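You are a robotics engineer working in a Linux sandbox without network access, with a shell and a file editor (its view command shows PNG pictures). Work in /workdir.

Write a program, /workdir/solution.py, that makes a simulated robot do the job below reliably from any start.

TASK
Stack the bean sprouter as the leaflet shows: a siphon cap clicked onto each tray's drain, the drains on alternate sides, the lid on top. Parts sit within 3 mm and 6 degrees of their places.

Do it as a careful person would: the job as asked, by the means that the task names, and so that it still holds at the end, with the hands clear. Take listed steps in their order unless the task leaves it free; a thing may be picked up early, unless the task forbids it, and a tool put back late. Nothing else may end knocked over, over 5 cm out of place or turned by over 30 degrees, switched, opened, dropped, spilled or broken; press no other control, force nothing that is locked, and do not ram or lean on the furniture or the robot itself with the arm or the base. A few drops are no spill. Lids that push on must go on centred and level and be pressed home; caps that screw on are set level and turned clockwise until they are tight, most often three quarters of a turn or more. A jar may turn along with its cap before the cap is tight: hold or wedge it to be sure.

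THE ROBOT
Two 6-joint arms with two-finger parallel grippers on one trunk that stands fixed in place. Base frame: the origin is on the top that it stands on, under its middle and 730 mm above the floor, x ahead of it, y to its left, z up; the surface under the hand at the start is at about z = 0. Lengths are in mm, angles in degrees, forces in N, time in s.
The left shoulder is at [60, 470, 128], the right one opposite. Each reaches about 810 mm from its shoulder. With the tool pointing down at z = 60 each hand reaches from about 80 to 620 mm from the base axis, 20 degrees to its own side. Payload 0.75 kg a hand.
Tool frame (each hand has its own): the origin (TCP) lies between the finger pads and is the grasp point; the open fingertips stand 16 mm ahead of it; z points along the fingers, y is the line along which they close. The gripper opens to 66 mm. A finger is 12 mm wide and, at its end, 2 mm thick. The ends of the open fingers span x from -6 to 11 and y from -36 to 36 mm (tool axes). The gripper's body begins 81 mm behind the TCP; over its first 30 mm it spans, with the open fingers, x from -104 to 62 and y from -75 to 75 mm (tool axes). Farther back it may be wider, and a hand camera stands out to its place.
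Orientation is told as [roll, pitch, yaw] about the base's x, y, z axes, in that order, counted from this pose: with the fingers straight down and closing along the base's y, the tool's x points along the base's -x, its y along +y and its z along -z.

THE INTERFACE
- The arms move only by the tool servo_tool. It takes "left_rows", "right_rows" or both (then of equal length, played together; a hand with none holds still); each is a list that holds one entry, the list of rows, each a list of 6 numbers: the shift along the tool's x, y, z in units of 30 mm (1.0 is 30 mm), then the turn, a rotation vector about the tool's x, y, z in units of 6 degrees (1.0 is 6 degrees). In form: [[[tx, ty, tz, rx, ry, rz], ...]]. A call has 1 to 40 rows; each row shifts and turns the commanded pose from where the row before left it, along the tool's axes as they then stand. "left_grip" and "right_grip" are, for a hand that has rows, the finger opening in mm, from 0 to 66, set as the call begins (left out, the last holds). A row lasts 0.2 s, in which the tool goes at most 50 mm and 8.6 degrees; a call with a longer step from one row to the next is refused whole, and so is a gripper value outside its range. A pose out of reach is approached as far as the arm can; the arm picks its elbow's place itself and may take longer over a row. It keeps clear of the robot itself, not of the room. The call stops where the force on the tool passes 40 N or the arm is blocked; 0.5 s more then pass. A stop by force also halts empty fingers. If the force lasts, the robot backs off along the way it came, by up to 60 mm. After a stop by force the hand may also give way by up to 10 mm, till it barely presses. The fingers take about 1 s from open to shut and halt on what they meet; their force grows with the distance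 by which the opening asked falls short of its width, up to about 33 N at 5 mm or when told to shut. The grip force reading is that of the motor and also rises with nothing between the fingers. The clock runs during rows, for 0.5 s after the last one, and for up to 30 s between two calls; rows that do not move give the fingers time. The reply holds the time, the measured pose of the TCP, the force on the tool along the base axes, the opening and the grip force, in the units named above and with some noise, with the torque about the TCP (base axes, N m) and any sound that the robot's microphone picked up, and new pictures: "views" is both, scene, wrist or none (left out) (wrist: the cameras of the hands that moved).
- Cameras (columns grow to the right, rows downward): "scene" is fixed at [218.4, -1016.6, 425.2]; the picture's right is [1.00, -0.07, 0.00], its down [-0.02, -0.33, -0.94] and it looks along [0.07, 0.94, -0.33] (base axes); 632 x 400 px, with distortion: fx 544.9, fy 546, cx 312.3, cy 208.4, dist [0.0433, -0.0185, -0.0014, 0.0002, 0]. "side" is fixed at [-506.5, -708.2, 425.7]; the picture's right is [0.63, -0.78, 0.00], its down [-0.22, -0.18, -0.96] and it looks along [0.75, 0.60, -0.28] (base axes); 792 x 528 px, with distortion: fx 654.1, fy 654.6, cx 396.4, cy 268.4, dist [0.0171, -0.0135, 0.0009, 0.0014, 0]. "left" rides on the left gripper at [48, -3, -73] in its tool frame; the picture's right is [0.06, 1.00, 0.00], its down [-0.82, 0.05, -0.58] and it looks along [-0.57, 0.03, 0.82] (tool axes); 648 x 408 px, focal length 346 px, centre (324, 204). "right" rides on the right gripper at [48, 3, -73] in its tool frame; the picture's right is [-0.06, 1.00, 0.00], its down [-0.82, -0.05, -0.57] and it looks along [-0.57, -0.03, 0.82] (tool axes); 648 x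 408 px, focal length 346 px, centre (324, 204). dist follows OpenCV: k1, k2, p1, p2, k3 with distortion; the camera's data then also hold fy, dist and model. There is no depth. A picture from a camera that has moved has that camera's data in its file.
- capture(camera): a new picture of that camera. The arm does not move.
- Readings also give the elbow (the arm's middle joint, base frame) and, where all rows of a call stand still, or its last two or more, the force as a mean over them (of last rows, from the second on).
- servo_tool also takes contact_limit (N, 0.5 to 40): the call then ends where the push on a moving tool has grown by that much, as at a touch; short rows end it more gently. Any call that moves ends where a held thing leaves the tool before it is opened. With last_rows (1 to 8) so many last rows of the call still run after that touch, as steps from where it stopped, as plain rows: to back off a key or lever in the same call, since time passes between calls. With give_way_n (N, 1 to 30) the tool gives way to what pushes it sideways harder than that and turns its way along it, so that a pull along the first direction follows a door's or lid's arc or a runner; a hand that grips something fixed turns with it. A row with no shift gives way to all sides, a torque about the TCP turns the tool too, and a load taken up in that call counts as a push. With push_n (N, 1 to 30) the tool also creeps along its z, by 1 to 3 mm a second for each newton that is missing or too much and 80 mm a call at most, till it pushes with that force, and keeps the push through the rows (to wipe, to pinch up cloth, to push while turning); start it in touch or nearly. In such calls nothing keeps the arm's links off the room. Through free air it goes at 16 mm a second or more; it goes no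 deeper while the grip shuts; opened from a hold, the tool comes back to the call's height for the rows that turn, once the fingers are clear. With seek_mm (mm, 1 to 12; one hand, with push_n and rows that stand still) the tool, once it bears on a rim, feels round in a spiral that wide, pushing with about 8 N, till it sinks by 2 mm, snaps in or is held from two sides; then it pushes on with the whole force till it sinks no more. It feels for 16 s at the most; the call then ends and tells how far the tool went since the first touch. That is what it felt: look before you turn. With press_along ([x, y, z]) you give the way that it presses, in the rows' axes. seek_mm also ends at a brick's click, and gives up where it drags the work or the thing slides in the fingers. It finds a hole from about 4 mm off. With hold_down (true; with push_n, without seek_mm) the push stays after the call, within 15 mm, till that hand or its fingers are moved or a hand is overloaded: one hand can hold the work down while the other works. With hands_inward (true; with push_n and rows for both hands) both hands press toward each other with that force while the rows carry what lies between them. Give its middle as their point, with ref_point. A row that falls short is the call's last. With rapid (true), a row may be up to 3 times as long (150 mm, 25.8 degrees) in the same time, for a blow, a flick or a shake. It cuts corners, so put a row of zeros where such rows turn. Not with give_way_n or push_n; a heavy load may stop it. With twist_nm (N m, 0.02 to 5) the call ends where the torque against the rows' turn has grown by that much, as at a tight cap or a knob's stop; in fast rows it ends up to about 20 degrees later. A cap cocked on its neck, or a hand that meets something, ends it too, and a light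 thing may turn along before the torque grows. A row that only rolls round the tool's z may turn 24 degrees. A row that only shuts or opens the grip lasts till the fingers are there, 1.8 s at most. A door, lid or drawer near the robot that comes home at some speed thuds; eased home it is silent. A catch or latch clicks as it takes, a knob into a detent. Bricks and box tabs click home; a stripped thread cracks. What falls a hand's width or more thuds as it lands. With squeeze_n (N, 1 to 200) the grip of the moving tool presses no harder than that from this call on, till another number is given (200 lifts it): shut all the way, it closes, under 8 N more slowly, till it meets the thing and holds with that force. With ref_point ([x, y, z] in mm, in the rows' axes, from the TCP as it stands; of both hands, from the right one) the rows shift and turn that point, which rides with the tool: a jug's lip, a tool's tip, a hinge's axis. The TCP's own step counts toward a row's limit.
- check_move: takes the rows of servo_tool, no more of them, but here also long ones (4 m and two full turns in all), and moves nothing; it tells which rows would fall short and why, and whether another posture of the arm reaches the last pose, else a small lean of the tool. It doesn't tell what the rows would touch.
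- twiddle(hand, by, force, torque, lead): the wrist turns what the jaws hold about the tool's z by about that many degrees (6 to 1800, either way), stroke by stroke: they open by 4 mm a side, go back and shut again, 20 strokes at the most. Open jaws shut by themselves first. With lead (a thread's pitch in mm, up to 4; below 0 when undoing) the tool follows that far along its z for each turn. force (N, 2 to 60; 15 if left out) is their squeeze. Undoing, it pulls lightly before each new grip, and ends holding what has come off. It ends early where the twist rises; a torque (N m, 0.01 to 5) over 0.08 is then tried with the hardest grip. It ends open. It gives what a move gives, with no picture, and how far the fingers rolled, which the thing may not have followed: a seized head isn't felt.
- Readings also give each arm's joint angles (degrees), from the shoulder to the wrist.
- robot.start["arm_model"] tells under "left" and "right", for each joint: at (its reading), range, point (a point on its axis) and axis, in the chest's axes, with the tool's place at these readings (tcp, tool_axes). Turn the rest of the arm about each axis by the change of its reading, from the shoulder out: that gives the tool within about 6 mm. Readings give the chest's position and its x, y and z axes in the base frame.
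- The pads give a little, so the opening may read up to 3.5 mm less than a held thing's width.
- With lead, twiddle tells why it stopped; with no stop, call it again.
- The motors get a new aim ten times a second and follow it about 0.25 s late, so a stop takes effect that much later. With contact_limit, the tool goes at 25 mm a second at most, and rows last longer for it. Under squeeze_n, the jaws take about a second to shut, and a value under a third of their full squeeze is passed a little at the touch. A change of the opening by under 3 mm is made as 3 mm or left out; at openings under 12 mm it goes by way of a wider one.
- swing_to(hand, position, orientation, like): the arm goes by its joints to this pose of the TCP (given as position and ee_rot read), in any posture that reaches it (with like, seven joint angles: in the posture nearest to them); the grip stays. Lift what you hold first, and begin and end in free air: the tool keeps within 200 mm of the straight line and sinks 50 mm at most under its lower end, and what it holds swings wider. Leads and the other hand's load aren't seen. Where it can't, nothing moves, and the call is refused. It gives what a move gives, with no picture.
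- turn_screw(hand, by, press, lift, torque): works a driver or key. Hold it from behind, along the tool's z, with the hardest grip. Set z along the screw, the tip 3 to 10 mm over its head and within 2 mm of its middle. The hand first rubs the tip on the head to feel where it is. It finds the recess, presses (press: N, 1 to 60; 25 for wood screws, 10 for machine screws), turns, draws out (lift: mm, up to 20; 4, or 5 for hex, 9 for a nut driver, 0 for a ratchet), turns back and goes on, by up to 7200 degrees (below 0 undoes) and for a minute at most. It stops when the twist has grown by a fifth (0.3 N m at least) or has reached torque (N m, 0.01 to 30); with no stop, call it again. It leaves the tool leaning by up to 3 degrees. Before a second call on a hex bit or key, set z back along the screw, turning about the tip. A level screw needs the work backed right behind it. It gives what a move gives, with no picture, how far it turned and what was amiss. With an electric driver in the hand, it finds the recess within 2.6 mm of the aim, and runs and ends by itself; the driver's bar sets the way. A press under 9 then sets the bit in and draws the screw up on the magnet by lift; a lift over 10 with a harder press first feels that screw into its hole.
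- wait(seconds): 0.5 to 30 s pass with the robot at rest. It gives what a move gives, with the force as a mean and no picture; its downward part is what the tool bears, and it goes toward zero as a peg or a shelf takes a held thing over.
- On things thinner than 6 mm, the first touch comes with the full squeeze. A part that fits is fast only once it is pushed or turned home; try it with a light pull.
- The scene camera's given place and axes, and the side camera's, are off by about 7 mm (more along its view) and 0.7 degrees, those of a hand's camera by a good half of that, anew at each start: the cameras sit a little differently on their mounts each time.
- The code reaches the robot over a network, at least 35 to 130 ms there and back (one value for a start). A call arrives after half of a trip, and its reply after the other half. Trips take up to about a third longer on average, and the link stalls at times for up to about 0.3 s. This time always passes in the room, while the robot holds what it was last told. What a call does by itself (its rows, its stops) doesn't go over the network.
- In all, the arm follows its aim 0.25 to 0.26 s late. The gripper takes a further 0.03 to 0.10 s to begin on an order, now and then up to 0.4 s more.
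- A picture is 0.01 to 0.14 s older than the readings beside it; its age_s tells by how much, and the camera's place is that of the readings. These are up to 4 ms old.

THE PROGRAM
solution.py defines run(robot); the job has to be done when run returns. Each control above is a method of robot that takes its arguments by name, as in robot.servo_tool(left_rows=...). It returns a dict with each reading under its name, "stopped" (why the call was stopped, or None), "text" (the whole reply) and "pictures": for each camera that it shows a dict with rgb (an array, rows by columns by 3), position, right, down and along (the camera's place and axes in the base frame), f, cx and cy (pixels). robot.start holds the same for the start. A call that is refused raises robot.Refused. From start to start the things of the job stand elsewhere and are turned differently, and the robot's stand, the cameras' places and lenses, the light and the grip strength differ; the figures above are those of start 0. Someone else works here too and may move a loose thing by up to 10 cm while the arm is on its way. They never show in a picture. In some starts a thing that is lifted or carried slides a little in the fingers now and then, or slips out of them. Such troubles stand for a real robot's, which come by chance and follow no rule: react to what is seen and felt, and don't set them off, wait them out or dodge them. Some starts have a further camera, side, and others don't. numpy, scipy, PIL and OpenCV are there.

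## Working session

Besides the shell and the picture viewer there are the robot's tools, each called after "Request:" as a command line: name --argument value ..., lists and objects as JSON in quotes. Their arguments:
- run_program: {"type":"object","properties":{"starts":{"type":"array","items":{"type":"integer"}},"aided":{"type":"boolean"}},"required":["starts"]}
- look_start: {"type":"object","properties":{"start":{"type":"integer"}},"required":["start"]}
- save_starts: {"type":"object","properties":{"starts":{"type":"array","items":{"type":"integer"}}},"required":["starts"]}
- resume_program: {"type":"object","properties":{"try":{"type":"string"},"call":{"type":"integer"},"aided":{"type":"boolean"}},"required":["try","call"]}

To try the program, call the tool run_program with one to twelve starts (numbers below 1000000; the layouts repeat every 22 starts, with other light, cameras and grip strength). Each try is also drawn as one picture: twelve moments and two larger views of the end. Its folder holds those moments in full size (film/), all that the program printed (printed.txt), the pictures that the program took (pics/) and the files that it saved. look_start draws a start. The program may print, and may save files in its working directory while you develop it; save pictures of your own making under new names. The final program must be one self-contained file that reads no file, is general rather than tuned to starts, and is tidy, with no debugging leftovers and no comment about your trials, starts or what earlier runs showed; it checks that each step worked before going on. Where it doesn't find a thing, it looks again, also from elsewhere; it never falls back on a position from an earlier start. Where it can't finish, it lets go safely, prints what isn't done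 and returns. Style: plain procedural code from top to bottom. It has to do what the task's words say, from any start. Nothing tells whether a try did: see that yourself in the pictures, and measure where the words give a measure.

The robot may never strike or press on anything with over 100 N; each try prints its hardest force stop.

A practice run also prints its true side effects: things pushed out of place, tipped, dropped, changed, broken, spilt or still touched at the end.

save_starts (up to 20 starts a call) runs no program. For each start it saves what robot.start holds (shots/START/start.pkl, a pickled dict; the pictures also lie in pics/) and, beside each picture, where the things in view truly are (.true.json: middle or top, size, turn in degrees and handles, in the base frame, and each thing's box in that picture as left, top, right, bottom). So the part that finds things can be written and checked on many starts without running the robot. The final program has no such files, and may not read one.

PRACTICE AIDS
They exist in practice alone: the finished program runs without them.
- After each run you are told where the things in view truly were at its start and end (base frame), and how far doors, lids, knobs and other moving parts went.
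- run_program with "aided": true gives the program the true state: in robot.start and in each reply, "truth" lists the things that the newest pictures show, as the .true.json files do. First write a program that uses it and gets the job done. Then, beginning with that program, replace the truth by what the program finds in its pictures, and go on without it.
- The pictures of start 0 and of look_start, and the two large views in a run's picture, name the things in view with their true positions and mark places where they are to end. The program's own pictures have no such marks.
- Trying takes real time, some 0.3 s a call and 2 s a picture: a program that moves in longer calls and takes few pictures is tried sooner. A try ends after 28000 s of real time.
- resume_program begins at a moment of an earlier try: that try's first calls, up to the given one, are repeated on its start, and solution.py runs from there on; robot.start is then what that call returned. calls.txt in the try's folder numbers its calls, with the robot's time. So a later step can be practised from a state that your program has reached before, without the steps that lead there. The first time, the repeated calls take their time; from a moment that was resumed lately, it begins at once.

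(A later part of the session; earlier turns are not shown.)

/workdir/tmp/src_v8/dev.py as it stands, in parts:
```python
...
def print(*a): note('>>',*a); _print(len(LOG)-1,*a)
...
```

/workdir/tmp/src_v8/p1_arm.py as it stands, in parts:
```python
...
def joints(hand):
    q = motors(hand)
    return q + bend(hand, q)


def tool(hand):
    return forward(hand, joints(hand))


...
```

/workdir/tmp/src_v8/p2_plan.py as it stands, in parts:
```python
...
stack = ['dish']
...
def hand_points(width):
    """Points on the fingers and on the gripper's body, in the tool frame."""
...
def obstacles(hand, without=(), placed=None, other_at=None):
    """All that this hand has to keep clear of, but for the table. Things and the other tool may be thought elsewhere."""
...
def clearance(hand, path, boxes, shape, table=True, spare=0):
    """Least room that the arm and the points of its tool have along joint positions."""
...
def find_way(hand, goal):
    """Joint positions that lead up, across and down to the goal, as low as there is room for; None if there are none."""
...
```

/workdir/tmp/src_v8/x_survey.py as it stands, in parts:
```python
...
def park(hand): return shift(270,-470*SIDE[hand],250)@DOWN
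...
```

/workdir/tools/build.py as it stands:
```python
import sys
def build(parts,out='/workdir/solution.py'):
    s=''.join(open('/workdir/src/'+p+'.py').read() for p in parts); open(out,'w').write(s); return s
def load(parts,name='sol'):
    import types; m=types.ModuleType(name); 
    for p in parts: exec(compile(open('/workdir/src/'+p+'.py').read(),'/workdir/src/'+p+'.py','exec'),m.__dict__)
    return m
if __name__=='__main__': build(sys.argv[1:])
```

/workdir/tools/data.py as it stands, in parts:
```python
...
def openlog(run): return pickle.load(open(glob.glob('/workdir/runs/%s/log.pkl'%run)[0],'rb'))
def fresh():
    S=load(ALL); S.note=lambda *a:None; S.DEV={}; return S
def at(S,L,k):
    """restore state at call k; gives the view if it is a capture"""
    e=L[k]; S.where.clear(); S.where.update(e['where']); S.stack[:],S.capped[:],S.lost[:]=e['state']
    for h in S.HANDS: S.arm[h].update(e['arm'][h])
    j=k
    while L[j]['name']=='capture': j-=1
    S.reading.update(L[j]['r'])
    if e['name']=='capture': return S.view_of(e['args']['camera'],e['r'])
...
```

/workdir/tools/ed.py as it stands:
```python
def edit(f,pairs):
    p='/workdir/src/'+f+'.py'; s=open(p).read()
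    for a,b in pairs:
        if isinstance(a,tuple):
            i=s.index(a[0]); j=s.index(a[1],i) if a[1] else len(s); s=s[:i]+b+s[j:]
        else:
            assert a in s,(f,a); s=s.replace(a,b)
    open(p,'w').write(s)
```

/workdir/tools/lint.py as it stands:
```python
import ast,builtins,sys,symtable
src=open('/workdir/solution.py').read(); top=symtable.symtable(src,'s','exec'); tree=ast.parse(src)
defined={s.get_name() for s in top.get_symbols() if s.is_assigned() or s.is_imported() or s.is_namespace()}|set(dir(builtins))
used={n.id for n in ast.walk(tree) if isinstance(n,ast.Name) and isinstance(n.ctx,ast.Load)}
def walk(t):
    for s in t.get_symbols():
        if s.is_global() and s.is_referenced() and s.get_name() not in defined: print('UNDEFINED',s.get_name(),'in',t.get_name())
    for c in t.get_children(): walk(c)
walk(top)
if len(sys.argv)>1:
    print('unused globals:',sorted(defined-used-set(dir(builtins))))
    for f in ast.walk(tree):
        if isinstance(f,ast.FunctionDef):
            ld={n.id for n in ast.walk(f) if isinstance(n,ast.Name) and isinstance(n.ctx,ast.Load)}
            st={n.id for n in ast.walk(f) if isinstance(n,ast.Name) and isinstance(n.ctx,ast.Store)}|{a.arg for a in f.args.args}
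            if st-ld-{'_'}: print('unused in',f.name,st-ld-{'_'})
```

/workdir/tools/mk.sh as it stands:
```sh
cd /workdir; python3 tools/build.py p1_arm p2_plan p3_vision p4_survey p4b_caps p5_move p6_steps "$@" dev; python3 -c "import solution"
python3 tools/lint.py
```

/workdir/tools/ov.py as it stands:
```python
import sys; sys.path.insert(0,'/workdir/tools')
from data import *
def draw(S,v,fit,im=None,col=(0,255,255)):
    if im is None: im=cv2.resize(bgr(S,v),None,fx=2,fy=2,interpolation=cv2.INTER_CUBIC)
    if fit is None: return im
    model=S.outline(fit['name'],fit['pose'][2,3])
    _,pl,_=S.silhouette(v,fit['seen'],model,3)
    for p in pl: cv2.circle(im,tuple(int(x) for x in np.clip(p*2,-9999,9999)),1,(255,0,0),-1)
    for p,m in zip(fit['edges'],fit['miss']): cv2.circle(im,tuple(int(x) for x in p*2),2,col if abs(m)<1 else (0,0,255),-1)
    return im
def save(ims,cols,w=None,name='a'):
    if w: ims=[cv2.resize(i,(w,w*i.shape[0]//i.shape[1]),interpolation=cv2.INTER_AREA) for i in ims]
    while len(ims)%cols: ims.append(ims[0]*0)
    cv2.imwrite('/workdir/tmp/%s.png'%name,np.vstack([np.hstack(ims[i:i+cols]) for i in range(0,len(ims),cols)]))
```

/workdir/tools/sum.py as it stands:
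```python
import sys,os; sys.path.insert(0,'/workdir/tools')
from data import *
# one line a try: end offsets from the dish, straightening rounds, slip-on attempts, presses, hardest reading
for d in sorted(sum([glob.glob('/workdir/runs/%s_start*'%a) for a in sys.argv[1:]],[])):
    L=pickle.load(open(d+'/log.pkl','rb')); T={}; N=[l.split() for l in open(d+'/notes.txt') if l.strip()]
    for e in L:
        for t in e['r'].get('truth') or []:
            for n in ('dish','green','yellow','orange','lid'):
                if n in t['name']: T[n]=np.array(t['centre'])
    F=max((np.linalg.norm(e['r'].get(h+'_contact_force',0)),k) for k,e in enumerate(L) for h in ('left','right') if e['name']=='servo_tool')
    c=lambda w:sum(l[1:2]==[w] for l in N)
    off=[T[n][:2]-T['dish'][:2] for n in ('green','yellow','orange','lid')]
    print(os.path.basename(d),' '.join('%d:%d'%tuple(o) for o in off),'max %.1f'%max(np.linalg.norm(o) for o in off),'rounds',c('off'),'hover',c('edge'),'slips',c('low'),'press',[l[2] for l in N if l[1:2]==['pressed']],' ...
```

View /workdir/tmp/a.png

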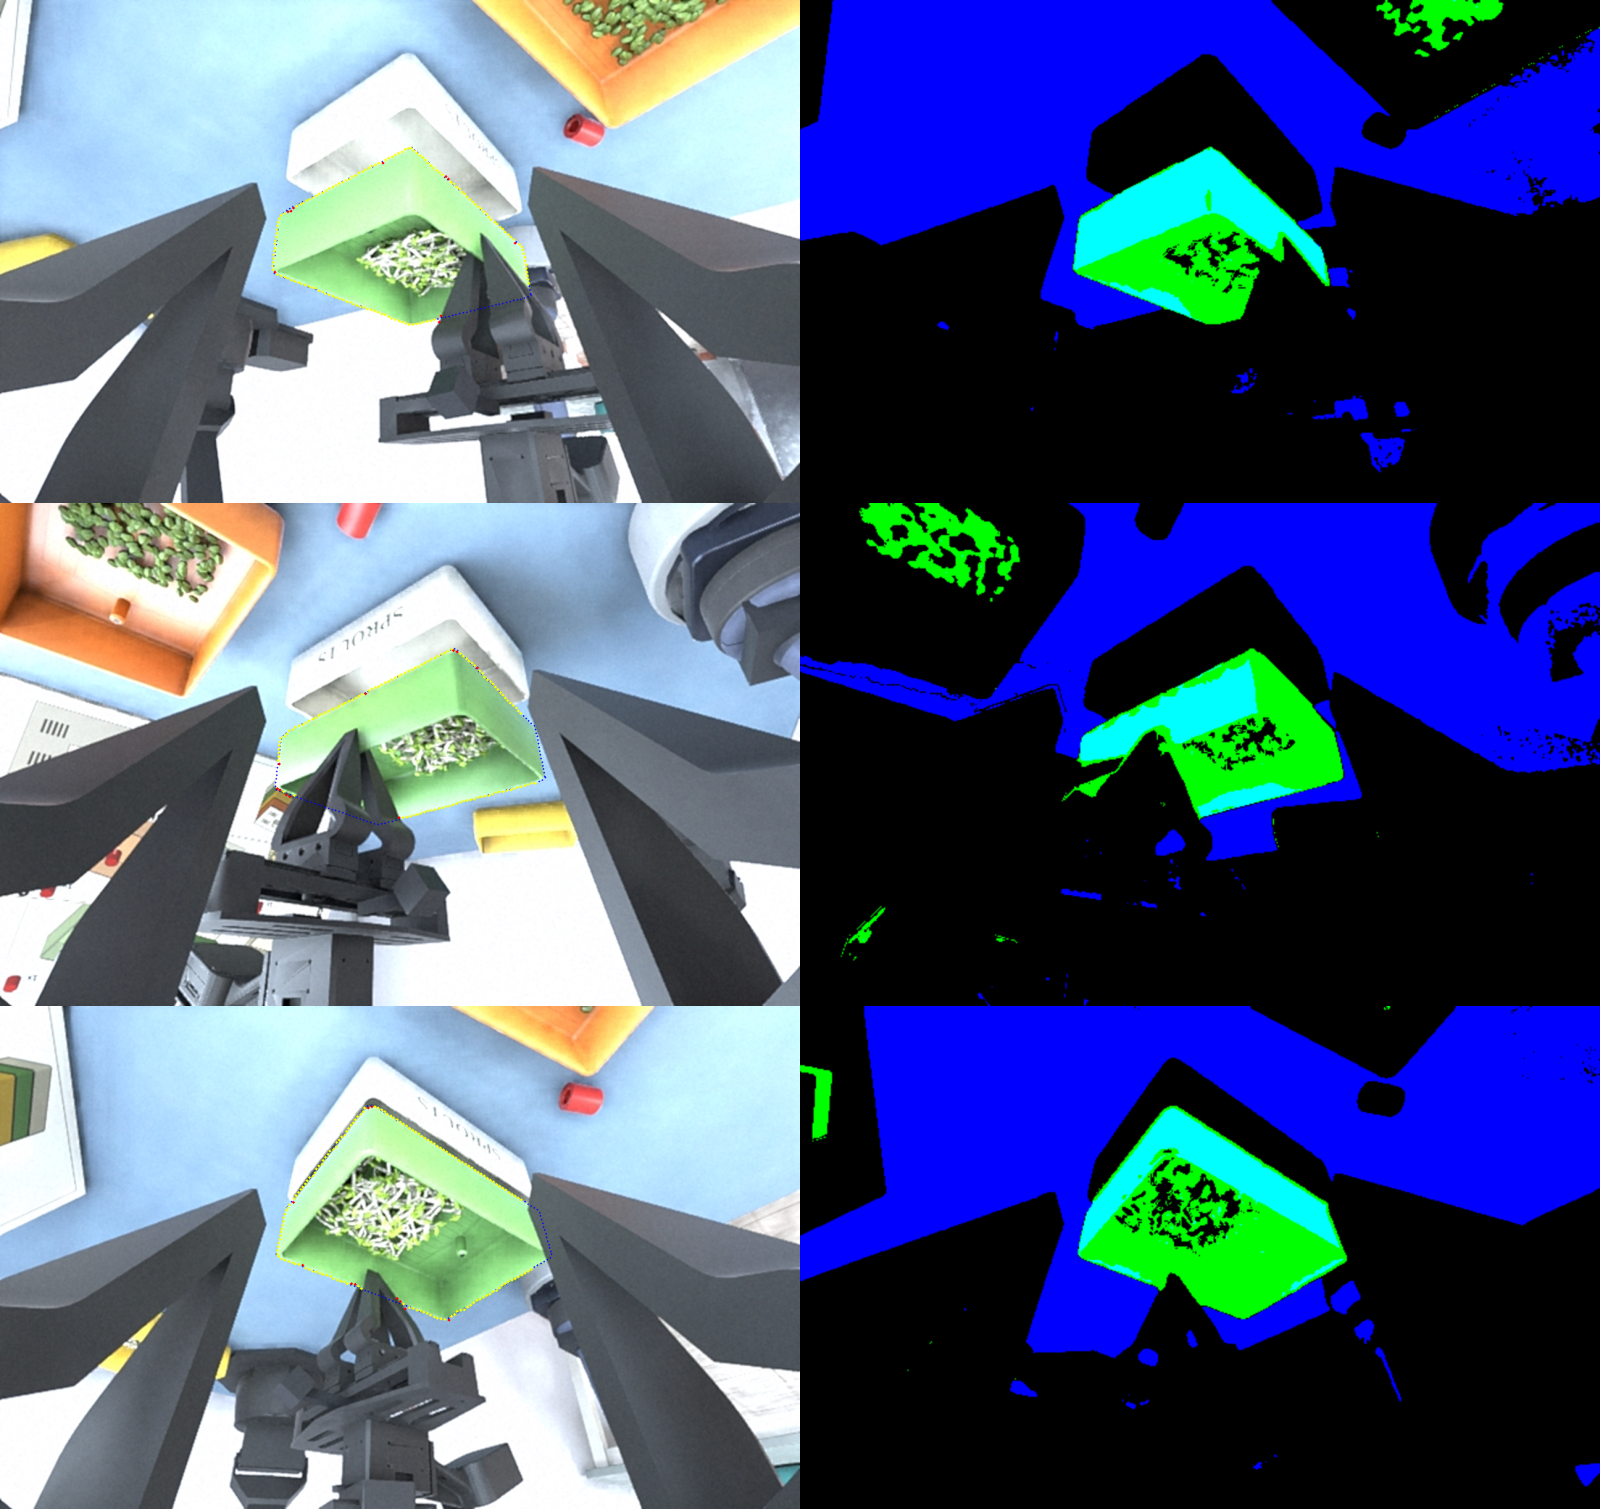

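```bash
cd /workdir; export OMP_NUM_THREADS=1; cat > tmp/e.py <<'E'
import sys; sys.path.insert(0,'/workdir/tools')
from ed import edit
edit('p3_vision',[("red, green, _ = cv2","red, green, blue = cv2"),("bleached = (green > 249) * (green - red)","bleached = (np.minimum(green, blue) > 249) * (green - red)")])
E
python3 tmp/e.py; cat > tmp/t.py <<'E'
import sys; sys.path.insert(0,'/workdir/tools')
from ov import *
S=fresh(); L=openlog('040_start131'); at(S,L,465)
for k in (465,466,467,468): 
    at(S,L,k); print(k,L[k]['name'],list(L[k]['args']),[S.tool(h)[:3,3] for h in S.HANDS])
at(S,L,465); S.stack.append('lid')
for h in S.HANDS:
    t=time.time(); print(h,[bool(S.find_way(h,S.park(h))) for _ in range(5)],time.time()-t,S.joints(h),S.clearance(h,[S.joints(h)],S.obstacles(h),S.hand_points(66)))
E
python3 tmp/t.py; for s in 127 131; do grep -E " (aim|low|spin|hole|==) " runs/040_start$s/notes.txt | cut -c1-110; done
```

```text
465 capture ['camera'] [array([  6.08, 113.35, 297.08]), array([175.96,  20.99, 237.99])]
466 servo_tool ['left_rows'] [array([271.15, 472.54, 246.64]), array([174.76,  22.3 , 236.09])]
467 servo_tool ['right_rows'] [array([270.36, 472.75, 245.94]), array([ 270.02, -467.67,  250.97])]
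468 servo_tool ['right_grip', 'right_rows'] [array([270.26, 472.75, 245.95]), array([ 269.8 , -468.18,  250.77])]
left [False, False, True, True, False] 81.37989020347595 [-111.02   -2.76   83.12   22.97   95.59  -77.83] 25.532145490085547
right [True, True, True, True, True] 0.3371090888977051 [ 76.66  36.76  32.76   0.13 111.57  17.63] 39.15016779818761
0 == find the parts
46 == stack the green tray
89 == click a cap into the green tray
145 spin 10 2
147 hole [ 0.2 -0. 0. ]
152 aim [0.9 0.6 7.5] T[ 2.4 -0.7 8.5] t3
155 low [ 0.1 -1.3 -2.2] T[ 1.4 -2.7 -0.5] t2
157 hole [ 0.3 -0.1 0. ]
161 aim [-0.4 0.8 5.4] T[ 1.4 -0.7 6.5] t3
164 low [-0.7 -0.4 -4.2] T[ 0.4 -1.7 -2.5] t2
166 hole [ 0.3 -0. 0. ]
175 aim [0.7 0.8 5.6] T[ 2.4 -0.7 6.5] t3
178 low [-0. 0.6 -2.9] T[ 1.4 -0.7 -1.5] t2
180 hole [ 0.3 -0.1 0. ]
184 aim [1.2 2.6 6.4] T[2.4 1.3 7.5] t3
187 low [ 0.7 0.8 -9.6] T[-0.3 -0.5 -8.5] t1
191 hole None
200 == stack the yellow tray
236 == click a cap into the yellow tray
287 spin 10 10
289 hole [0.2 0.1 0. ]
294 aim [ 0.1 -0.5 6.1] T[ 0.3 -2.5 6.5] t1
297 low [ 0.4 -0.3 -8. ] T[ 0.3 -0.5 -7.5] t1
303 hole None
310 == stack the orange tray
344 == click a cap into the orange tray
382 spin 13 4
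384 hole [ 0.2 -0.1 0. ]
388 aim [-0.5 -0.3 6.1] T[-0.3 -2.5 8.5] t4
391 low [ 0. -0.5 -4.2] T[ 0.7 -2.5 -1.5] t3
393 hole [ 0.2 -0.1 0. ]
398 aim [-0.7 -0.6 6.2] T[-0.3 -2.5 8.5] t4
402 low [ -1.2 0.4 -11.3] T[-0.3 -1.5 -8.5] t2
406 hole None
417 == put the lid on
471 == clear the hands
0 == find the parts
46 == stack the green tray
82 == click a cap into the green tray
138 spin 10 0
140 hole [0.2 0. 0. ]
148 aim [-0.2 0.8 6.3] T[-0.2 0.2 6.5] t1
151 low [-0.4 -0. -2.6] T[-0.2 -0.8 -2.5] t0
153 hole [ 0.1 -0. 0. ]
155 aim [0.3 0.6 6.5] T[0.8 0.2 6.5] t2
158 low [-0.1 -0.7 -1.9] T[ 0.8 -0.8 -1.5] t1
160 hole [ 0.1 -0. 0. ]
172 aim [0.9 0.8 5.7] T[0.8 0.2 5.5] t2
175 low [-0.8 -0.4 -2.9] T[-0.2 -0.8 -2.5] t2
177 hole [0.1 0. 0. ]
182 aim [0.6 2.5 5.2] T[0.8 2.2 5.5] t3
185 low [ 0.4 0.2 -11.6] T[ 0.8 0.2 -11.5] t2
189 hole None
198 == stack the yellow tray
236 == click a cap into the yellow tray
290 spin 11 0
293 hole [1.7 0. 0. ]
304 aim [-0.6 0.4 6.6] T[-1.2 -0.6 7.5] t1
307 low [ 0.4 0.4 -9.5] T[-0.2 -0.6 -8.5] t0
314 hole None
323 == stack the orange tray
355 == click a cap into the orange tray
389 spin 9 1
392 hole [ 0.5 -0. 0. ]
397 aim [-0.1 -0.2 6.4] T[-0.5 -2. 5.5] t2
399 low [-0.2 0.2 -9.9] T[ -0.5 -1. -10.5] t6
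403 hole None
414 == put the lid on
465 == clear the hands
```

```bash
cd /workdir; sh tools/mk.sh
```

```text
(no output)
```

Request:
run_program --starts '[104,136,137,138,139,140,141,142,143,144,145,146]' --aided true

```text
start 104: the program ran to its end; ended at 1088 s after 501 calls; force stops 0; side effects: none; picture: runs/041_start104/film.png
truly, at the start (base frame, mm): sprouter drip dish middle [213.0, 13.0, 23.0], turned -175.0 degrees; green sprouting tray middle [240.0, 199.0, 23.0], turned 35.0 degrees; yellow sprouting tray middle [259.0, 445.0, 23.0], turned 162.0 degrees; orange sprouting tray middle [291.0, -153.0, 23.0], turned 17.0 degrees; vented sprouter lid middle [267.0, -408.0, 15.0], turned 107.0 degrees; siphon cap middle [174.0, -279.0, 9.0], turned 32.0 degrees; siphon cap middle [338.0, 50.0, 9.0], turned -114.0 degrees; siphon cap middle [387.0, -239.0, 9.0], turned 90.0 degrees; leaflet middle [546.0, 42.0, 133.0], turned -74.0 degrees; peg rack middle [307.0, -269.0, 9.0], turned -89.0 degrees
truly, at the end (base frame, mm): sprouter drip dish middle [213.0, 13.0, 23.0], turned -175.0 degrees; green sprouting tray middle [213.0, 13.0, 62.0], turned 5.0 degrees; yellow sprouting tray middle [214.0, 13.0, 102.0], turned -175.0 degrees; orange sprouting tray middle [214.0, 12.0, 142.0], turned 5.0 degrees; vented sprouter lid middle [213.0, 12.0, 174.0], turned -175.0 degrees; siphon cap middle [258.0, 17.0, 60.0], turned -113.0 degrees; siphon cap middle [169.0, 9.0, 100.0], turned 27.0 degrees; red plug middle [245.0, -670.0, 8.0], turned -90.0 degrees; peg rack middle [305.0, -269.0, 9.0], turned -89.0 degrees; red plug middle [245.0, -750.0, 8.0], turned -90.0 degrees; red lead middle [124.0, -710.0,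 3.0]
71 Trying again: orange has moved.
501 The sprouter is stacked.

start 136: the program ran to its end; ended at 1096 s after 480 calls; force stops 0; side effects: none; picture: runs/041_start136/film.png
truly, at the start (base frame, mm): sprouter drip dish middle [250.0, 29.0, 23.0], turned -26.0 degrees; green sprouting tray middle [194.0, 204.0, 23.0], turned 7.0 degrees; yellow sprouting tray middle [267.0, 413.0, 23.0], turned 31.0 degrees; orange sprouting tray middle [231.0, -148.0, 23.0], turned 88.0 degrees; vented sprouter lid middle [382.0, -409.0, 15.0], turned 125.0 degrees; siphon cap middle [332.0, -126.0, 9.0], turned 145.0 degrees; siphon cap middle [148.0, -150.0, 9.0], turned -126.0 degrees; siphon cap middle [135.0, -87.0, 9.0], turned 15.0 degrees; peg rack middle [278.0, -278.0, 9.0], turned -90.0 degrees; leaflet middle [533.0, 106.0, 133.0], turned -79.0 degrees
truly, at the end (base frame, mm): sprouter drip dish middle [251.0, 26.0, 23.0], turned -27.0 degrees; green sprouting tray middle [251.0, 27.0, 62.0], turned -27.0 degrees; yellow sprouting tray middle [252.0, 28.0, 102.0], turned 153.0 degrees; orange sprouting tray middle [253.0, 27.0, 142.0], turned -27.0 degrees; vented sprouter lid middle [252.0, 27.0, 174.0], turned 153.0 degrees; siphon cap middle [212.0, 48.0, 100.0], turned 177.0 degrees; siphon cap middle [293.0, 6.0, 140.0], turned 169.0 degrees; siphon cap middle [291.0, 6.0, 60.0], turned 160.0 degrees; peg rack middle [278.0, -278.0, 9.0], turned -90.0 degrees; red plug middle [245.0, -670.0, 8.0], turned -90.0 degrees; red plug middle [245.0, -750.0, 8.0], turned -90.0 degrees; red lead middle [124.0, -710.0, 3.0]
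199 Trying again: cap1 is not where it was.
390 Trying again: the right arm was stopped: stopped in row 11 (right hand): the held thing left the tool; the commanded pose is now the measured one.
480 The sprouter is stacked.

start 137: the program ran to its end; ended at 967 s after 459 calls; force stops 0; side effects: none; picture: runs/041_start137/film.png
truly, at the start (base frame, mm): sprouter drip dish middle [230.0, -21.0, 23.0], turned -95.0 degrees; green sprouting tray middle [211.0, 204.0, 23.0], turned 178.0 degrees; yellow sprouting tray middle [293.0, 388.0, 23.0], turned 157.0 degrees; orange sprouting tray middle [175.0, -225.0, 23.0], turned 174.0 degrees; vented sprouter lid middle [269.0, -434.0, 15.0], turned -174.0 degrees; siphon cap middle [400.0, -344.0, 9.0], turned -38.0 degrees; siphon cap middle [247.0, -526.0, 9.0], turned 110.0 degrees; siphon cap middle [178.0, -336.0, 9.0], turned -23.0 degrees; peg rack middle [314.0, -334.0, 9.0], turned -90.0 degrees; red plug middle [245.0, -720.0, 8.0], turned -90.0 degrees
truly, at the end (base frame, mm): sprouter drip dish middle [229.0, -21.0, 23.0], turned -94.0 degrees; green sprouting tray middle [229.0, -22.0, 62.0], turned -94.0 degrees; yellow sprouting tray middle [230.0, -22.0, 102.0], turned 86.0 degrees; orange sprouting tray middle [230.0, -22.0, 142.0], turned -94.0 degrees; vented sprouter lid middle [229.0, -21.0, 174.0], turned -94.0 degrees; siphon cap middle [233.0, 23.0, 100.0], turned 95.0 degrees; siphon cap middle [226.0, -67.0, 60.0], turned 162.0 degrees; siphon cap middle [227.0, -67.0, 140.0], turned 119.0 degrees; peg rack middle [311.0, -332.0, 9.0], turned -89.0 degrees; red plug middle [245.0, -720.0, 8.0], turned -90.0 degrees; red lead middle [124.0, -760.0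, 3.0]
196 Trying again: cap1 is not where it was.
459 The sprouter is stacked.

start 138: the program ran to its end; ended at 854 s after 420 calls; force stops 0; side effects: none; picture: runs/041_start138/film.png
truly, at the start (base frame, mm): sprouter drip dish middle [200.0, -8.0, 23.0], turned -12.0 degrees; green sprouting tray middle [288.0, 158.0, 23.0], turned 170.0 degrees; yellow sprouting tray middle [236.0, 321.0, 23.0], turned 4.0 degrees; orange sprouting tray middle [224.0, -182.0, 23.0], turned 0.0 degrees; vented sprouter lid middle [277.0, -458.0, 15.0], turned -32.0 degrees; siphon cap middle [331.0, -43.0, 9.0], turned -82.0 degrees; siphon cap middle [137.0, -306.0, 9.0], turned -30.0 degrees; siphon cap middle [382.0, -243.0, 9.0], turned 15.0 degrees; leaflet middle [536.0, -6.0, 133.0], turned -84.0 degrees; peg rack middle [278.0, -278.0, 9.0], turned -90.0 degrees
truly, at the end (base frame, mm): sprouter drip dish middle [200.0, -8.0, 23.0], turned -11.0 degrees; green sprouting tray middle [199.0, -8.0, 62.0], turned -11.0 degrees; yellow sprouting tray middle [200.0, -8.0, 102.0], turned 169.0 degrees; orange sprouting tray middle [201.0, -8.0, 142.0], turned -11.0 degrees; vented sprouter lid middle [201.0, -9.0, 174.0], turned -11.0 degrees; siphon cap middle [245.0, -17.0, 140.0], turned -103.0 degrees; siphon cap middle [156.0, 1.0, 100.0], turned -19.0 degrees; siphon cap middle [244.0, -17.0, 60.0], turned -79.0 degrees; peg rack middle [278.0, -278.0, 9.0], turned -90.0 degrees; red plug middle [245.0, -670.0, 8.0], turned -90.0 degrees; red plug middle [245.0, -750.0, 8.0], turned -90.0 degrees; red lead middle [124.0, -710.0, 3.0]
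420 The sprouter is stacked.

start 139: the program ran to its end; ended at 1087 s after 480 calls; force stops 0; side effects: none; picture: runs/041_start139/film.png
truly, at the start (base frame, mm): sprouter drip dish middle [293.0, -3.0, 23.0], turned -92.0 degrees; green sprouting tray middle [225.0, 171.0, 23.0], turned 0.0 degrees; yellow sprouting tray middle [240.0, 325.0, 23.0], turned -180.0 degrees; orange sprouting tray middle [281.0, -165.0, 23.0], turned 1.0 degrees; vented sprouter lid middle [429.0, -440.0, 15.0], turned -173.0 degrees; siphon cap middle [141.0, -92.0, 9.0], turned 49.0 degrees; siphon cap middle [164.0, -7.0, 9.0], turned -59.0 degrees; siphon cap middle [366.0, -309.0, 9.0], turned 171.0 degrees; leaflet middle [506.0, 38.0, 133.0], turned -81.0 degrees; peg rack middle [278.0, -278.0, 9.0], turned -90.0 degrees
truly, at the end (base frame, mm): sprouter drip dish middle [293.0, -3.0, 23.0], turned -92.0 degrees; green sprouting tray middle [292.0, -2.0, 62.0], turned -92.0 degrees; yellow sprouting tray middle [293.0, -3.0, 102.0], turned 88.0 degrees; orange sprouting tray middle [294.0, -3.0, 142.0], turned -93.0 degrees; vented sprouter lid middle [293.0, -2.0, 174.0], turned -92.0 degrees; siphon cap middle [291.0, -47.0, 60.0], turned 13.0 degrees; siphon cap middle [295.0, 42.0, 100.0], turned 91.0 degrees; siphon cap middle [292.0, -48.0, 140.0], turned -169.0 degrees; peg rack middle [278.0, -278.0, 9.0], turned -90.0 degrees; red plug middle [245.0, -670.0, 8.0], turned -90.0 degrees; red plug middle [245.0, -750.0, 8.0], turned -90.0 degrees; red lead middle [124.0, -710.0, 3.0]
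51 Trying again: green is not where it was.
480 The sprouter is stacked.

start 140: the program ran to its end; ended at 879 s after 424 calls; force stops 0; side effects: none; picture: runs/041_start140/film.png
truly, at the start (base frame, mm): sprouter drip dish middle [294.0, -15.0, 23.0], turned -91.0 degrees; green sprouting tray middle [110.0, 161.0, 23.0], turned -128.0 degrees; yellow sprouting tray middle [293.0, 415.0, 23.0], turned 166.0 degrees; orange sprouting tray middle [270.0, -168.0, 23.0], turned 1.0 degrees; vented sprouter lid middle [274.0, -459.0, 15.0], turned -127.0 degrees; siphon cap middle [172.0, -44.0, 9.0], turned -96.0 degrees; siphon cap middle [413.0, -317.0, 9.0], turned -7.0 degrees; siphon cap middle [142.0, -243.0, 9.0], turned 9.0 degrees; leaflet middle [543.0, 54.0, 133.0], turned -104.0 degrees; peg rack middle [219.0, -282.0, 9.0], turned -106.0 degrees
truly, at the end (base frame, mm): sprouter drip dish middle [294.0, -16.0, 23.0], turned -91.0 degrees; green sprouting tray middle [293.0, -15.0, 62.0], turned -91.0 degrees; yellow sprouting tray middle [294.0, -16.0, 102.0], turned 89.0 degrees; orange sprouting tray middle [294.0, -16.0, 142.0], turned -91.0 degrees; vented sprouter lid middle [294.0, -15.0, 174.0], turned -91.0 degrees; siphon cap middle [295.0, 29.0, 100.0], turned 117.0 degrees; siphon cap middle [293.0, -60.0, 60.0], turned 85.0 degrees; siphon cap middle [293.0, -61.0, 140.0], turned -26.0 degrees; peg rack middle [219.0, -282.0, 9.0], turned -106.0 degrees; red plug middle [245.0, -670.0, 8.0], turned -90.0 degrees; red plug middle [245.0, -750.0, 8.0], turned -90.0 degrees; red lead middle [124.0, -710.0, 3.0]
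424 The sprouter is stacked.

start 141: the program ran to its end; ended at 958 s after 465 calls; force stops 0; side effects: none; picture: runs/041_start141/film.png
truly, at the start (base frame, mm): sprouter drip dish middle [267.0, -23.0, 23.0], turned 7.0 degrees; green sprouting tray middle [327.0, 175.0, 23.0], turned 108.0 degrees; yellow sprouting tray middle [253.0, 388.0, 23.0], turned -28.0 degrees; orange sprouting tray middle [259.0, -180.0, 23.0], turned -1.0 degrees; vented sprouter lid middle [297.0, -446.0, 15.0], turned 119.0 degrees; siphon cap middle [179.0, -373.0, 9.0], turned -170.0 degrees; siphon cap middle [384.0, -218.0, 9.0], turned -85.0 degrees; siphon cap middle [400.0, -281.0, 9.0], turned 115.0 degrees; leaflet middle [547.0, -21.0, 133.0], turned -97.0 degrees; peg rack middle [278.0, -278.0, 9.0], turned -90.0 degrees
truly, at the end (base frame, mm): sprouter drip dish middle [267.0, -24.0, 23.0], turned 8.0 degrees; green sprouting tray middle [268.0, -24.0, 62.0], turned -172.0 degrees; yellow sprouting tray middle [268.0, -25.0, 102.0], turned 8.0 degrees; orange sprouting tray middle [269.0, -25.0, 142.0], turned -173.0 degrees; vented sprouter lid middle [269.0, -24.0, 174.0], turned -173.0 degrees; siphon cap middle [224.0, -31.0, 140.0], turned 58.0 degrees; siphon cap middle [312.0, -19.0, 100.0], turned 95.0 degrees; siphon cap middle [223.0, -30.0, 60.0], turned -10.0 degrees; peg rack middle [278.0, -278.0, 9.0], turned -90.0 degrees; red plug middle [245.0, -670.0, 8.0], turned -90.0 degrees; red lead middle [124.0, -710.0, 3.0]
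393 Trying again: the right arm was stopped: stopped in row 5 (right hand): the held thing left the tool; the commanded pose is now the measured one.
465 The sprouter is stacked.

start 142: the program ran to its end; ended at 1041 s after 460 calls; force stops 0; side effects: none; picture: runs/041_start142/film.png
truly, at the start (base frame, mm): sprouter drip dish middle [206.0, 13.0, 23.0], turned -119.0 degrees; green sprouting tray middle [212.0, 215.0, 23.0], turned -66.0 degrees; yellow sprouting tray middle [380.0, 437.0, 23.0], turned 82.0 degrees; orange sprouting tray middle [244.0, -170.0, 23.0], turned 90.0 degrees; vented sprouter lid middle [393.0, -419.0, 15.0], turned -101.0 degrees; siphon cap middle [345.0, -234.0, 9.0], turned 27.0 degrees; siphon cap middle [353.0, -125.0, 9.0], turned 134.0 degrees; siphon cap middle [165.0, -346.0, 9.0], turned 99.0 degrees; leaflet middle [502.0, -27.0, 133.0], turned -92.0 degrees; peg rack middle [278.0, -278.0, 9.0], turned -90.0 degrees
truly, at the end (base frame, mm): sprouter drip dish middle [208.0, 14.0, 23.0], turned -121.0 degrees; green sprouting tray middle [207.0, 14.0, 62.0], turned -121.0 degrees; yellow sprouting tray middle [208.0, 14.0, 102.0], turned 59.0 degrees; orange sprouting tray middle [209.0, 14.0, 142.0], turned -121.0 degrees; vented sprouter lid middle [209.0, 14.0, 174.0], turned -122.0 degrees; siphon cap middle [186.0, -24.0, 140.0], turned -63.0 degrees; siphon cap middle [184.0, -25.0, 60.0], turned -81.0 degrees; siphon cap middle [231.0, 52.0, 100.0], turned -81.0 degrees; peg rack middle [278.0, -278.0, 9.0], turned -90.0 degrees; red plug middle [245.0, -670.0, 8.0], turned -90.0 degrees; red lead middle [124.0, -710.0, 3.0]
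194 Trying again: cap2 is not where it was.
458 Trying again: the right arm was stopped: a pose was out of reach.
460 The sprouter is stacked.

start 143: the program ran to its end; ended at 968 s after 493 calls; force stops 0; side effects: none; picture: runs/041_start143/film.png
truly, at the start (base frame, mm): sprouter drip dish middle [194.0, 38.0, 23.0], turned 70.0 degrees; green sprouting tray middle [280.0, 318.0, 23.0], turned -108.0 degrees; yellow sprouting tray middle [464.0, 320.0, 23.0], turned 115.0 degrees; orange sprouting tray middle [314.0, -144.0, 23.0], turned 1.0 degrees; vented sprouter lid middle [362.0, -424.0, 15.0], turned -61.0 degrees; siphon cap middle [162.0, -163.0, 9.0], turned -114.0 degrees; siphon cap middle [334.0, -44.0, 9.0], turned -72.0 degrees; siphon cap middle [274.0, -269.0, 9.0], turned 37.0 degrees; leaflet middle [541.0, -55.0, 133.0], turned -100.0 degrees; peg rack middle [177.0, -288.0, 9.0], turned -56.0 degrees
truly, at the end (base frame, mm): sprouter drip dish middle [194.0, 36.0, 23.0], turned 70.0 degrees; green sprouting tray middle [194.0, 35.0, 62.0], turned -110.0 degrees; yellow sprouting tray middle [194.0, 36.0, 102.0], turned 70.0 degrees; orange sprouting tray middle [194.0, 36.0, 142.0], turned -110.0 degrees; vented sprouter lid middle [194.0, 36.0, 174.0], turned 70.0 degrees; siphon cap middle [210.0, 78.0, 100.0], turned 41.0 degrees; siphon cap middle [178.0, -7.0, 60.0], turned 25.0 degrees; siphon cap middle [179.0, -6.0, 140.0], turned 104.0 degrees; red plug middle [245.0, -670.0, 8.0], turned -90.0 degrees; peg rack middle [177.0, -288.0, 9.0], turned -56.0 degrees; red plug middle [245.0, -750.0, 8.0], turned -90.0 degrees; red lead middle [124.0, -710.0, 3.0]
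493 The sprouter is stacked.

start 144: the program ran to its end; ended at 939 s after 447 calls; force stops 0; side effects: none; picture: runs/041_start144/film.png
truly, at the start (base frame, mm): sprouter drip dish middle [187.0, -32.0, 23.0], turned -79.0 degrees; green sprouting tray middle [279.0, 133.0, 23.0], turned 7.0 degrees; yellow sprouting tray middle [273.0, 352.0, 23.0], turned 46.0 degrees; orange sprouting tray middle [288.0, -220.0, 23.0], turned -12.0 degrees; vented sprouter lid middle [269.0, -488.0, 15.0], turned -70.0 degrees; siphon cap middle [173.0, -152.0, 9.0], turned -62.0 degrees; siphon cap middle [176.0, -264.0, 9.0], turned 69.0 degrees; siphon cap middle [136.0, -208.0, 9.0], turned -109.0 degrees; leaflet middle [526.0, 38.0, 133.0], turned -82.0 degrees; peg rack middle [278.0, -328.0, 9.0], turned -90.0 degrees
truly, at the end (base frame, mm): sprouter drip dish middle [187.0, -33.0, 23.0], turned -79.0 degrees; green sprouting tray middle [187.0, -34.0, 62.0], turned -79.0 degrees; yellow sprouting tray middle [187.0, -34.0, 102.0], turned 101.0 degrees; orange sprouting tray middle [187.0, -35.0, 142.0], turned -78.0 degrees; vented sprouter lid middle [187.0, -35.0, 174.0], turned -78.0 degrees; siphon cap middle [196.0, -79.0, 140.0], turned -153.0 degrees; siphon cap middle [179.0, 10.0, 100.0], turned -88.0 degrees; siphon cap middle [195.0, -78.0, 60.0], turned 113.0 degrees; peg rack middle [278.0, -328.0, 9.0], turned -90.0 degrees; red plug middle [245.0, -720.0, 8.0], turned -90.0 degrees; red lead middle [124.0, -760.0, 3.0]; red plug middle [245.0, -800.0, 8.0], turned -90.0 degrees
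305 Trying again: cap1 is not where it was.
447 The sprouter is stacked.

start 145: the program ran to its end; ended at 1006 s after 459 calls; force stops 0; side effects: none; picture: runs/041_start145/film.png
truly, at the start (base frame, mm): sprouter drip dish middle [283.0, -2.0, 23.0], turned -1.0 degrees; green sprouting tray middle [160.0, 188.0, 23.0], turned -102.0 degrees; yellow sprouting tray middle [317.0, 458.0, 23.0], turned 89.0 degrees; orange sprouting tray middle [274.0, -152.0, 23.0], turned -1.0 degrees; vented sprouter lid middle [427.0, -296.0, 15.0], turned -88.0 degrees; siphon cap middle [168.0, -134.0, 9.0], turned 99.0 degrees; siphon cap middle [167.0, -357.0, 9.0], turned -158.0 degrees; siphon cap middle [387.0, -6.0, 9.0], turned -172.0 degrees; peg rack middle [278.0, -278.0, 9.0], turned -90.0 degrees; leaflet middle [525.0, 107.0, 133.0], turned -87.0 degrees
truly, at the end (base frame, mm): sprouter drip dish middle [282.0, -5.0, 23.0], turned 0.0 degrees; green sprouting tray middle [282.0, -5.0, 62.0], turned 179.0 degrees; yellow sprouting tray middle [283.0, -4.0, 102.0], turned -1.0 degrees; orange sprouting tray middle [284.0, -5.0, 142.0], turned 179.0 degrees; vented sprouter lid middle [283.0, -5.0, 174.0], turned -1.0 degrees; siphon cap middle [328.0, -5.0, 100.0], turned 78.0 degrees; siphon cap middle [239.0, -5.0, 140.0], turned 101.0 degrees; siphon cap middle [237.0, -4.0, 60.0], turned -15.0 degrees; peg rack middle [278.0, -278.0, 9.0], turned -90.0 degrees; red plug middle [245.0, -670.0, 8.0], turned -90.0 degrees; red plug middle [245.0, -750.0, 8.0], turned -90.0 degrees; red lead middle [124.0, -710.0, 3.0]
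73 Trying again: green is not where it was.
459 The sprouter is stacked.

start 146: the program ran to its end; ended at 818 s after 384 calls; force stops 1, the hardest at 41 N; side effects: none; picture: runs/041_start146/film.png
truly, at the start (base frame, mm): sprouter drip dish middle [135.0, 14.0, 23.0], turned -99.0 degrees; green sprouting tray middle [275.0, 195.0, 23.0], turned 13.0 degrees; yellow sprouting tray middle [327.0, 379.0, 23.0], turned -161.0 degrees; orange sprouting tray middle [302.0, -149.0, 23.0], turned -5.0 degrees; vented sprouter lid middle [390.0, -444.0, 15.0], turned -115.0 degrees; siphon cap middle [387.0, -317.0, 9.0], turned 146.0 degrees; siphon cap middle [137.0, -264.0, 9.0], turned -5.0 degrees; siphon cap middle [416.0, -264.0, 9.0], turned -49.0 degrees; leaflet middle [500.0, -20.0, 133.0], turned -90.0 degrees; peg rack middle [278.0, -278.0, 9.0], turned -90.0 degrees
truly, at the end (base frame, mm): sprouter drip dish middle [135.0, 14.0, 23.0], turned -99.0 degrees; green sprouting tray middle [136.0, 14.0, 62.0], turned -100.0 degrees; yellow sprouting tray middle [137.0, 13.0, 102.0], turned 80.0 degrees; orange sprouting tray middle [138.0, 14.0, 142.0], turned -100.0 degrees; vented sprouter lid middle [137.0, 14.0, 174.0], turned -100.0 degrees; siphon cap middle [129.0, -30.0, 60.0], turned -100.0 degrees; siphon cap middle [130.0, -31.0, 140.0], turned 113.0 degrees; peg rack middle [278.0, -278.0, 9.0], turned -90.0 degrees; red plug middle [245.0, -670.0, 8.0], turned -90.0 degrees; red lead middle [124.0, -710.0, 3.0]
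268 Trying again: the left arm was stopped: stopped in row 17 (left hand): the force on the tool passed its limit at 41 N (the readings are from after the stop); the commanded pose is now the measured one.
384 The sprouter is stacked.
```

```bash
cd /workdir; python3 tools/sum.py 041
```

```text
041_start104 0:0 1:0 1:-1 0:-1 max 1.4 rounds 1 hover 8 slips 5 press ['3', '3', '4'] F 37@220 retry 1
041_start136 0:1 1:2 2:1 1:1 max 2.2 rounds 2 hover 3 slips 3 press ['2', '3', '2'] F 32@445 retry 2
041_start137 0:-1 1:-1 1:-1 0:0 max 1.4 rounds 1 hover 3 slips 3 press ['3', '4', '3'] F 33@63 retry 1
041_start138 -1:0 0:0 1:0 1:-1 max 1.4 rounds 1 hover 3 slips 3 press ['4', '4', '3'] F 32@339 retry 0
041_start139 -1:1 0:0 1:0 0:1 max 1.4 rounds 2 hover 3 slips 3 press ['3', '3', '4'] F 32@267 retry 1
041_start140 -1:1 0:0 0:0 0:1 max 1.4 rounds 1 hover 4 slips 4 press ['3', '3', '4'] F 34@40 retry 0
041_start141 1:0 1:-1 2:-1 2:0 max 2.2 rounds 1 hover 4 slips 4 press ['5', '2', '3'] F 33@281 retry 1
041_start142 -1:0 0:0 1:0 1:0 max 1.0 rounds 2 hover 3 slips 3 press ['3', '4', '4'] F 39@438 retry 2
041_start143 0:-1 0:0 0:0 0:0 max 1.0 rounds 3 hover 5 slips 5 press ['3', '4', '4'] F 32@261 retry 0
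041_start144 0:-1 0:-1 0:-2 0:-2 max 2.0 rounds 2 hover 3 slips 3 press ['3', '3', '2'] F 34@40 retry 1
041_start145 0:0 1:1 2:0 1:0 max 2.0 rounds 1 hover 3 slips 3 press ['3', '2', '3'] F 30@309 retry 1
041_start146 1:0 2:-1 3:0 2:0 max 3.0 rounds 1 hover 4 slips 4 press ['3', '4', '4'] F 34@229 retry 1
```

```bash
cd /workdir; export OMP_NUM_THREADS=1; sed -n '/^25[0-9]/,/^27[0-9]/p' runs/041_start146/notes.txt | cut -c1-150; tail -14 runs/041_start146/notes.txt | cut -c1-150; echo; tail -12 runs/041_start142/notes.txt | cut -c1-190; cat > tools/offs.py <<'E'
import sys,glob,re,numpy as np
np.set_printoptions(suppress=True,precision=2,linewidth=170)
R=[]
for d in sorted(sum([glob.glob('/workdir/runs/%s_start*'%a) for a in sys.argv[1:]],[])):
    N=open(d+'/notes.txt').read().split('\n'); first=None
    for i,l in enumerate(N):
        w=l.split()
        if w[1:2]==['base'] and 'T[' in l:
            T=np.array([[int(x) for x in p.split(':')] for p in re.findall(r'-?\d+:-?\d+',l)]); 
            if N[i+1].split()[1:2]==['off']:
                off=[float(x) for x in re.findall(r'-?\d+\.\d*',N[i+1])][:2]; last=not any(' off ' in m for m in N[i+2:])
                R.append(np.r_[off,T.ravel(),last])
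R=np.array(R); E=R[:,:2]-R[:,8:10]
print(len(R),'measured-true lid: mean',E.mean(0),'sd',E.std(0))
F=R[R[:,-1]>0]; print('final',len(F),'mean',F[:,:10].mean(0),'sd',F[:,:10].std(0))
print('orange dist',np.unique(np.hypot(F[:,6],F[:,7]).round(1),return_counts=True))
print('measured',np.sort(np.hypot(R[:,0],R[:,1])).round(1))
E
python3 tools/offs.py 034 037 040 041
```

```text
251 grip orange 2.4 [-0.2 0.8 0.7]
253 ref [ 1.5 -1.5 0.2 0.1 -0. 0.1] 0.92 0.9
255 part [-0.9 2.6 30.2 0.6 0.3 0.5] 0.92 'gap 31.1'
259 part [ 0.7 -0.9 12.5 0.5 0.3 0. ] 0.85 'gap 13.4'
261 part [-0.3 0.1 11.1 0.4 0.9 0.1] 0.78 'gap 12.6'
264 part [-0.4 0.5 1.1 0.2 -0.4 -0. ] 0.83 'gap 1.9'
267 part [-0.7 0.4 0.6 0.4 0.3 0.1] 0.87 'gap 1.3'
267 == click a cap into the orange tray
268 !! stopped in row 17 left hand: the force on the tool passed its limit at 41 N the reading
268 >> Trying again: the left arm was stopped: stopped in row 17 left hand: the force on the tool passed its limit at 41 N the readings are from after
273 inspect cap1 [ 419.2 -259.4 12.2] [ 2.6 -0.2 -1.1 -0.5 0.2 -0. ] vote 1.41 0.98
346 ref [ 3.9 -2.1 -1.7 0.1 -0. -0.5] 0.59 0.55
348 part [-0.4 -6.5 34. -2.9 -0.2 -1. ] 0.66 'gap 36.9'
352 part [-2.4 -0.8 12.1 -0.3 -0.1 0.3] 0.64 'gap 12.6'
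356 part [-0.7 -0.1 12. -0.1 -0.9 0.1] 0.7 'gap 13.3'
358 part [ 0.3 0.6 2.7 0.2 0.2 -0. ] 0.64 'gap 3.1'
361 part [-0.5 -1. 1.2 -0.6 -0.6 0.4] 0.69 'gap 2.6'
362 base [[137.6 16.9] 0.55 [137.7 17.3] 0.49] T[136. 14.] 0:0 1:0 2:0 1:0 z175
364 part [-0.8 -0.7 0.7 -0.6 -0.6 0.3] 0.67 'gap 2.0'
378 part [-0.7 -1. 0. -0.6 -0.3 -0.1] 0.68 'gap 0.9'
378 base [[137.4 17.4] 0.57 [137.7 17.4] 0.48] T[135. 14.] 1:0 2:-1 3:0 2:0 z174
378 off [ 0.7 -0.3 0. ]
381 part [-0.2 -1.5 0.6 -0.7 -0.4 -0. ] 0.85 'gap 1.7'
381 == clear the hands
384 >> The sprouter is stacked.

413 part [ 1.1 1.2 2.5 0.3 -1.2 0.3] 0.9 'gap 4.3'
432 part [ 0.9 -2.3 -1.4 0.2 -0.8 0.2] 0.9 'gap 1.5'
432 base [[210.7 17.4] 0.41 [210.7 17.4] 0.41] T[208. 14.] -1:-1 -1:-1 -1:-1 -1:-1 z174
432 off [-1.7 -1.1 0. ]
434 part [ 0.8 -1. -1. 0.3 -0.9 0.1] 0.91 'gap 0.5'
453 part [ 3.1 -3.3 -1.1 0.3 -0.9 -0.2] 0.92 'gap 3.5'
453 base [[210.6 17.5] 0.39 [210.6 17.5] 0.39] T[208. 14.] -1:0 0:0 1:0 1:0 z174
453 off [0.3 0.2 0. ]
456 part [ 3.1 -3.1 -1. 0.4 -0.9 -0.2] 0.95 'gap 3.4'
456 == clear the hands
458 >> Trying again: the right arm was stopped: a pose was out of reach.
460 >> The sprouter is stacked.
61 measured-true lid: mean [-0.35  0.02] sd [0.51 0.62]
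final 44 mean [ 0.11  0.    0.11  0.    0.52  0.05  0.89 -0.14  0.52  0.07] sd [0.53 0.57 0.65 0.74 0.58 0.95 0.75 0.76 0.81 0.72]
orange dist (array([0. , 1. , 1.4, 2. , 2.2, 3. ]), array([ 7, 19,  8,  4,  5,  1]))
measured [0.2 0.3 0.4 0.4 0.4 0.4 0.4 0.4 0.4 0.4 0.4 0.4 0.4 0.5 0.5 0.5 0.5 0.5 0.6 0.6 0.7 0.7 0.7 0.7 0.7 0.7 0.8 0.8 0.8 0.8 0.8 0.9 1.  1.1 1.1 1.1 1.2 1.2 1.2 1.2 1.3 1.3
 1.3 1.3 1.3 1.3 1.4 1.4 1.4 1.4 1.4 1.5 1.6 1.6 1.6 1.8 1.9 2.  2.  2.2 2.2]
```

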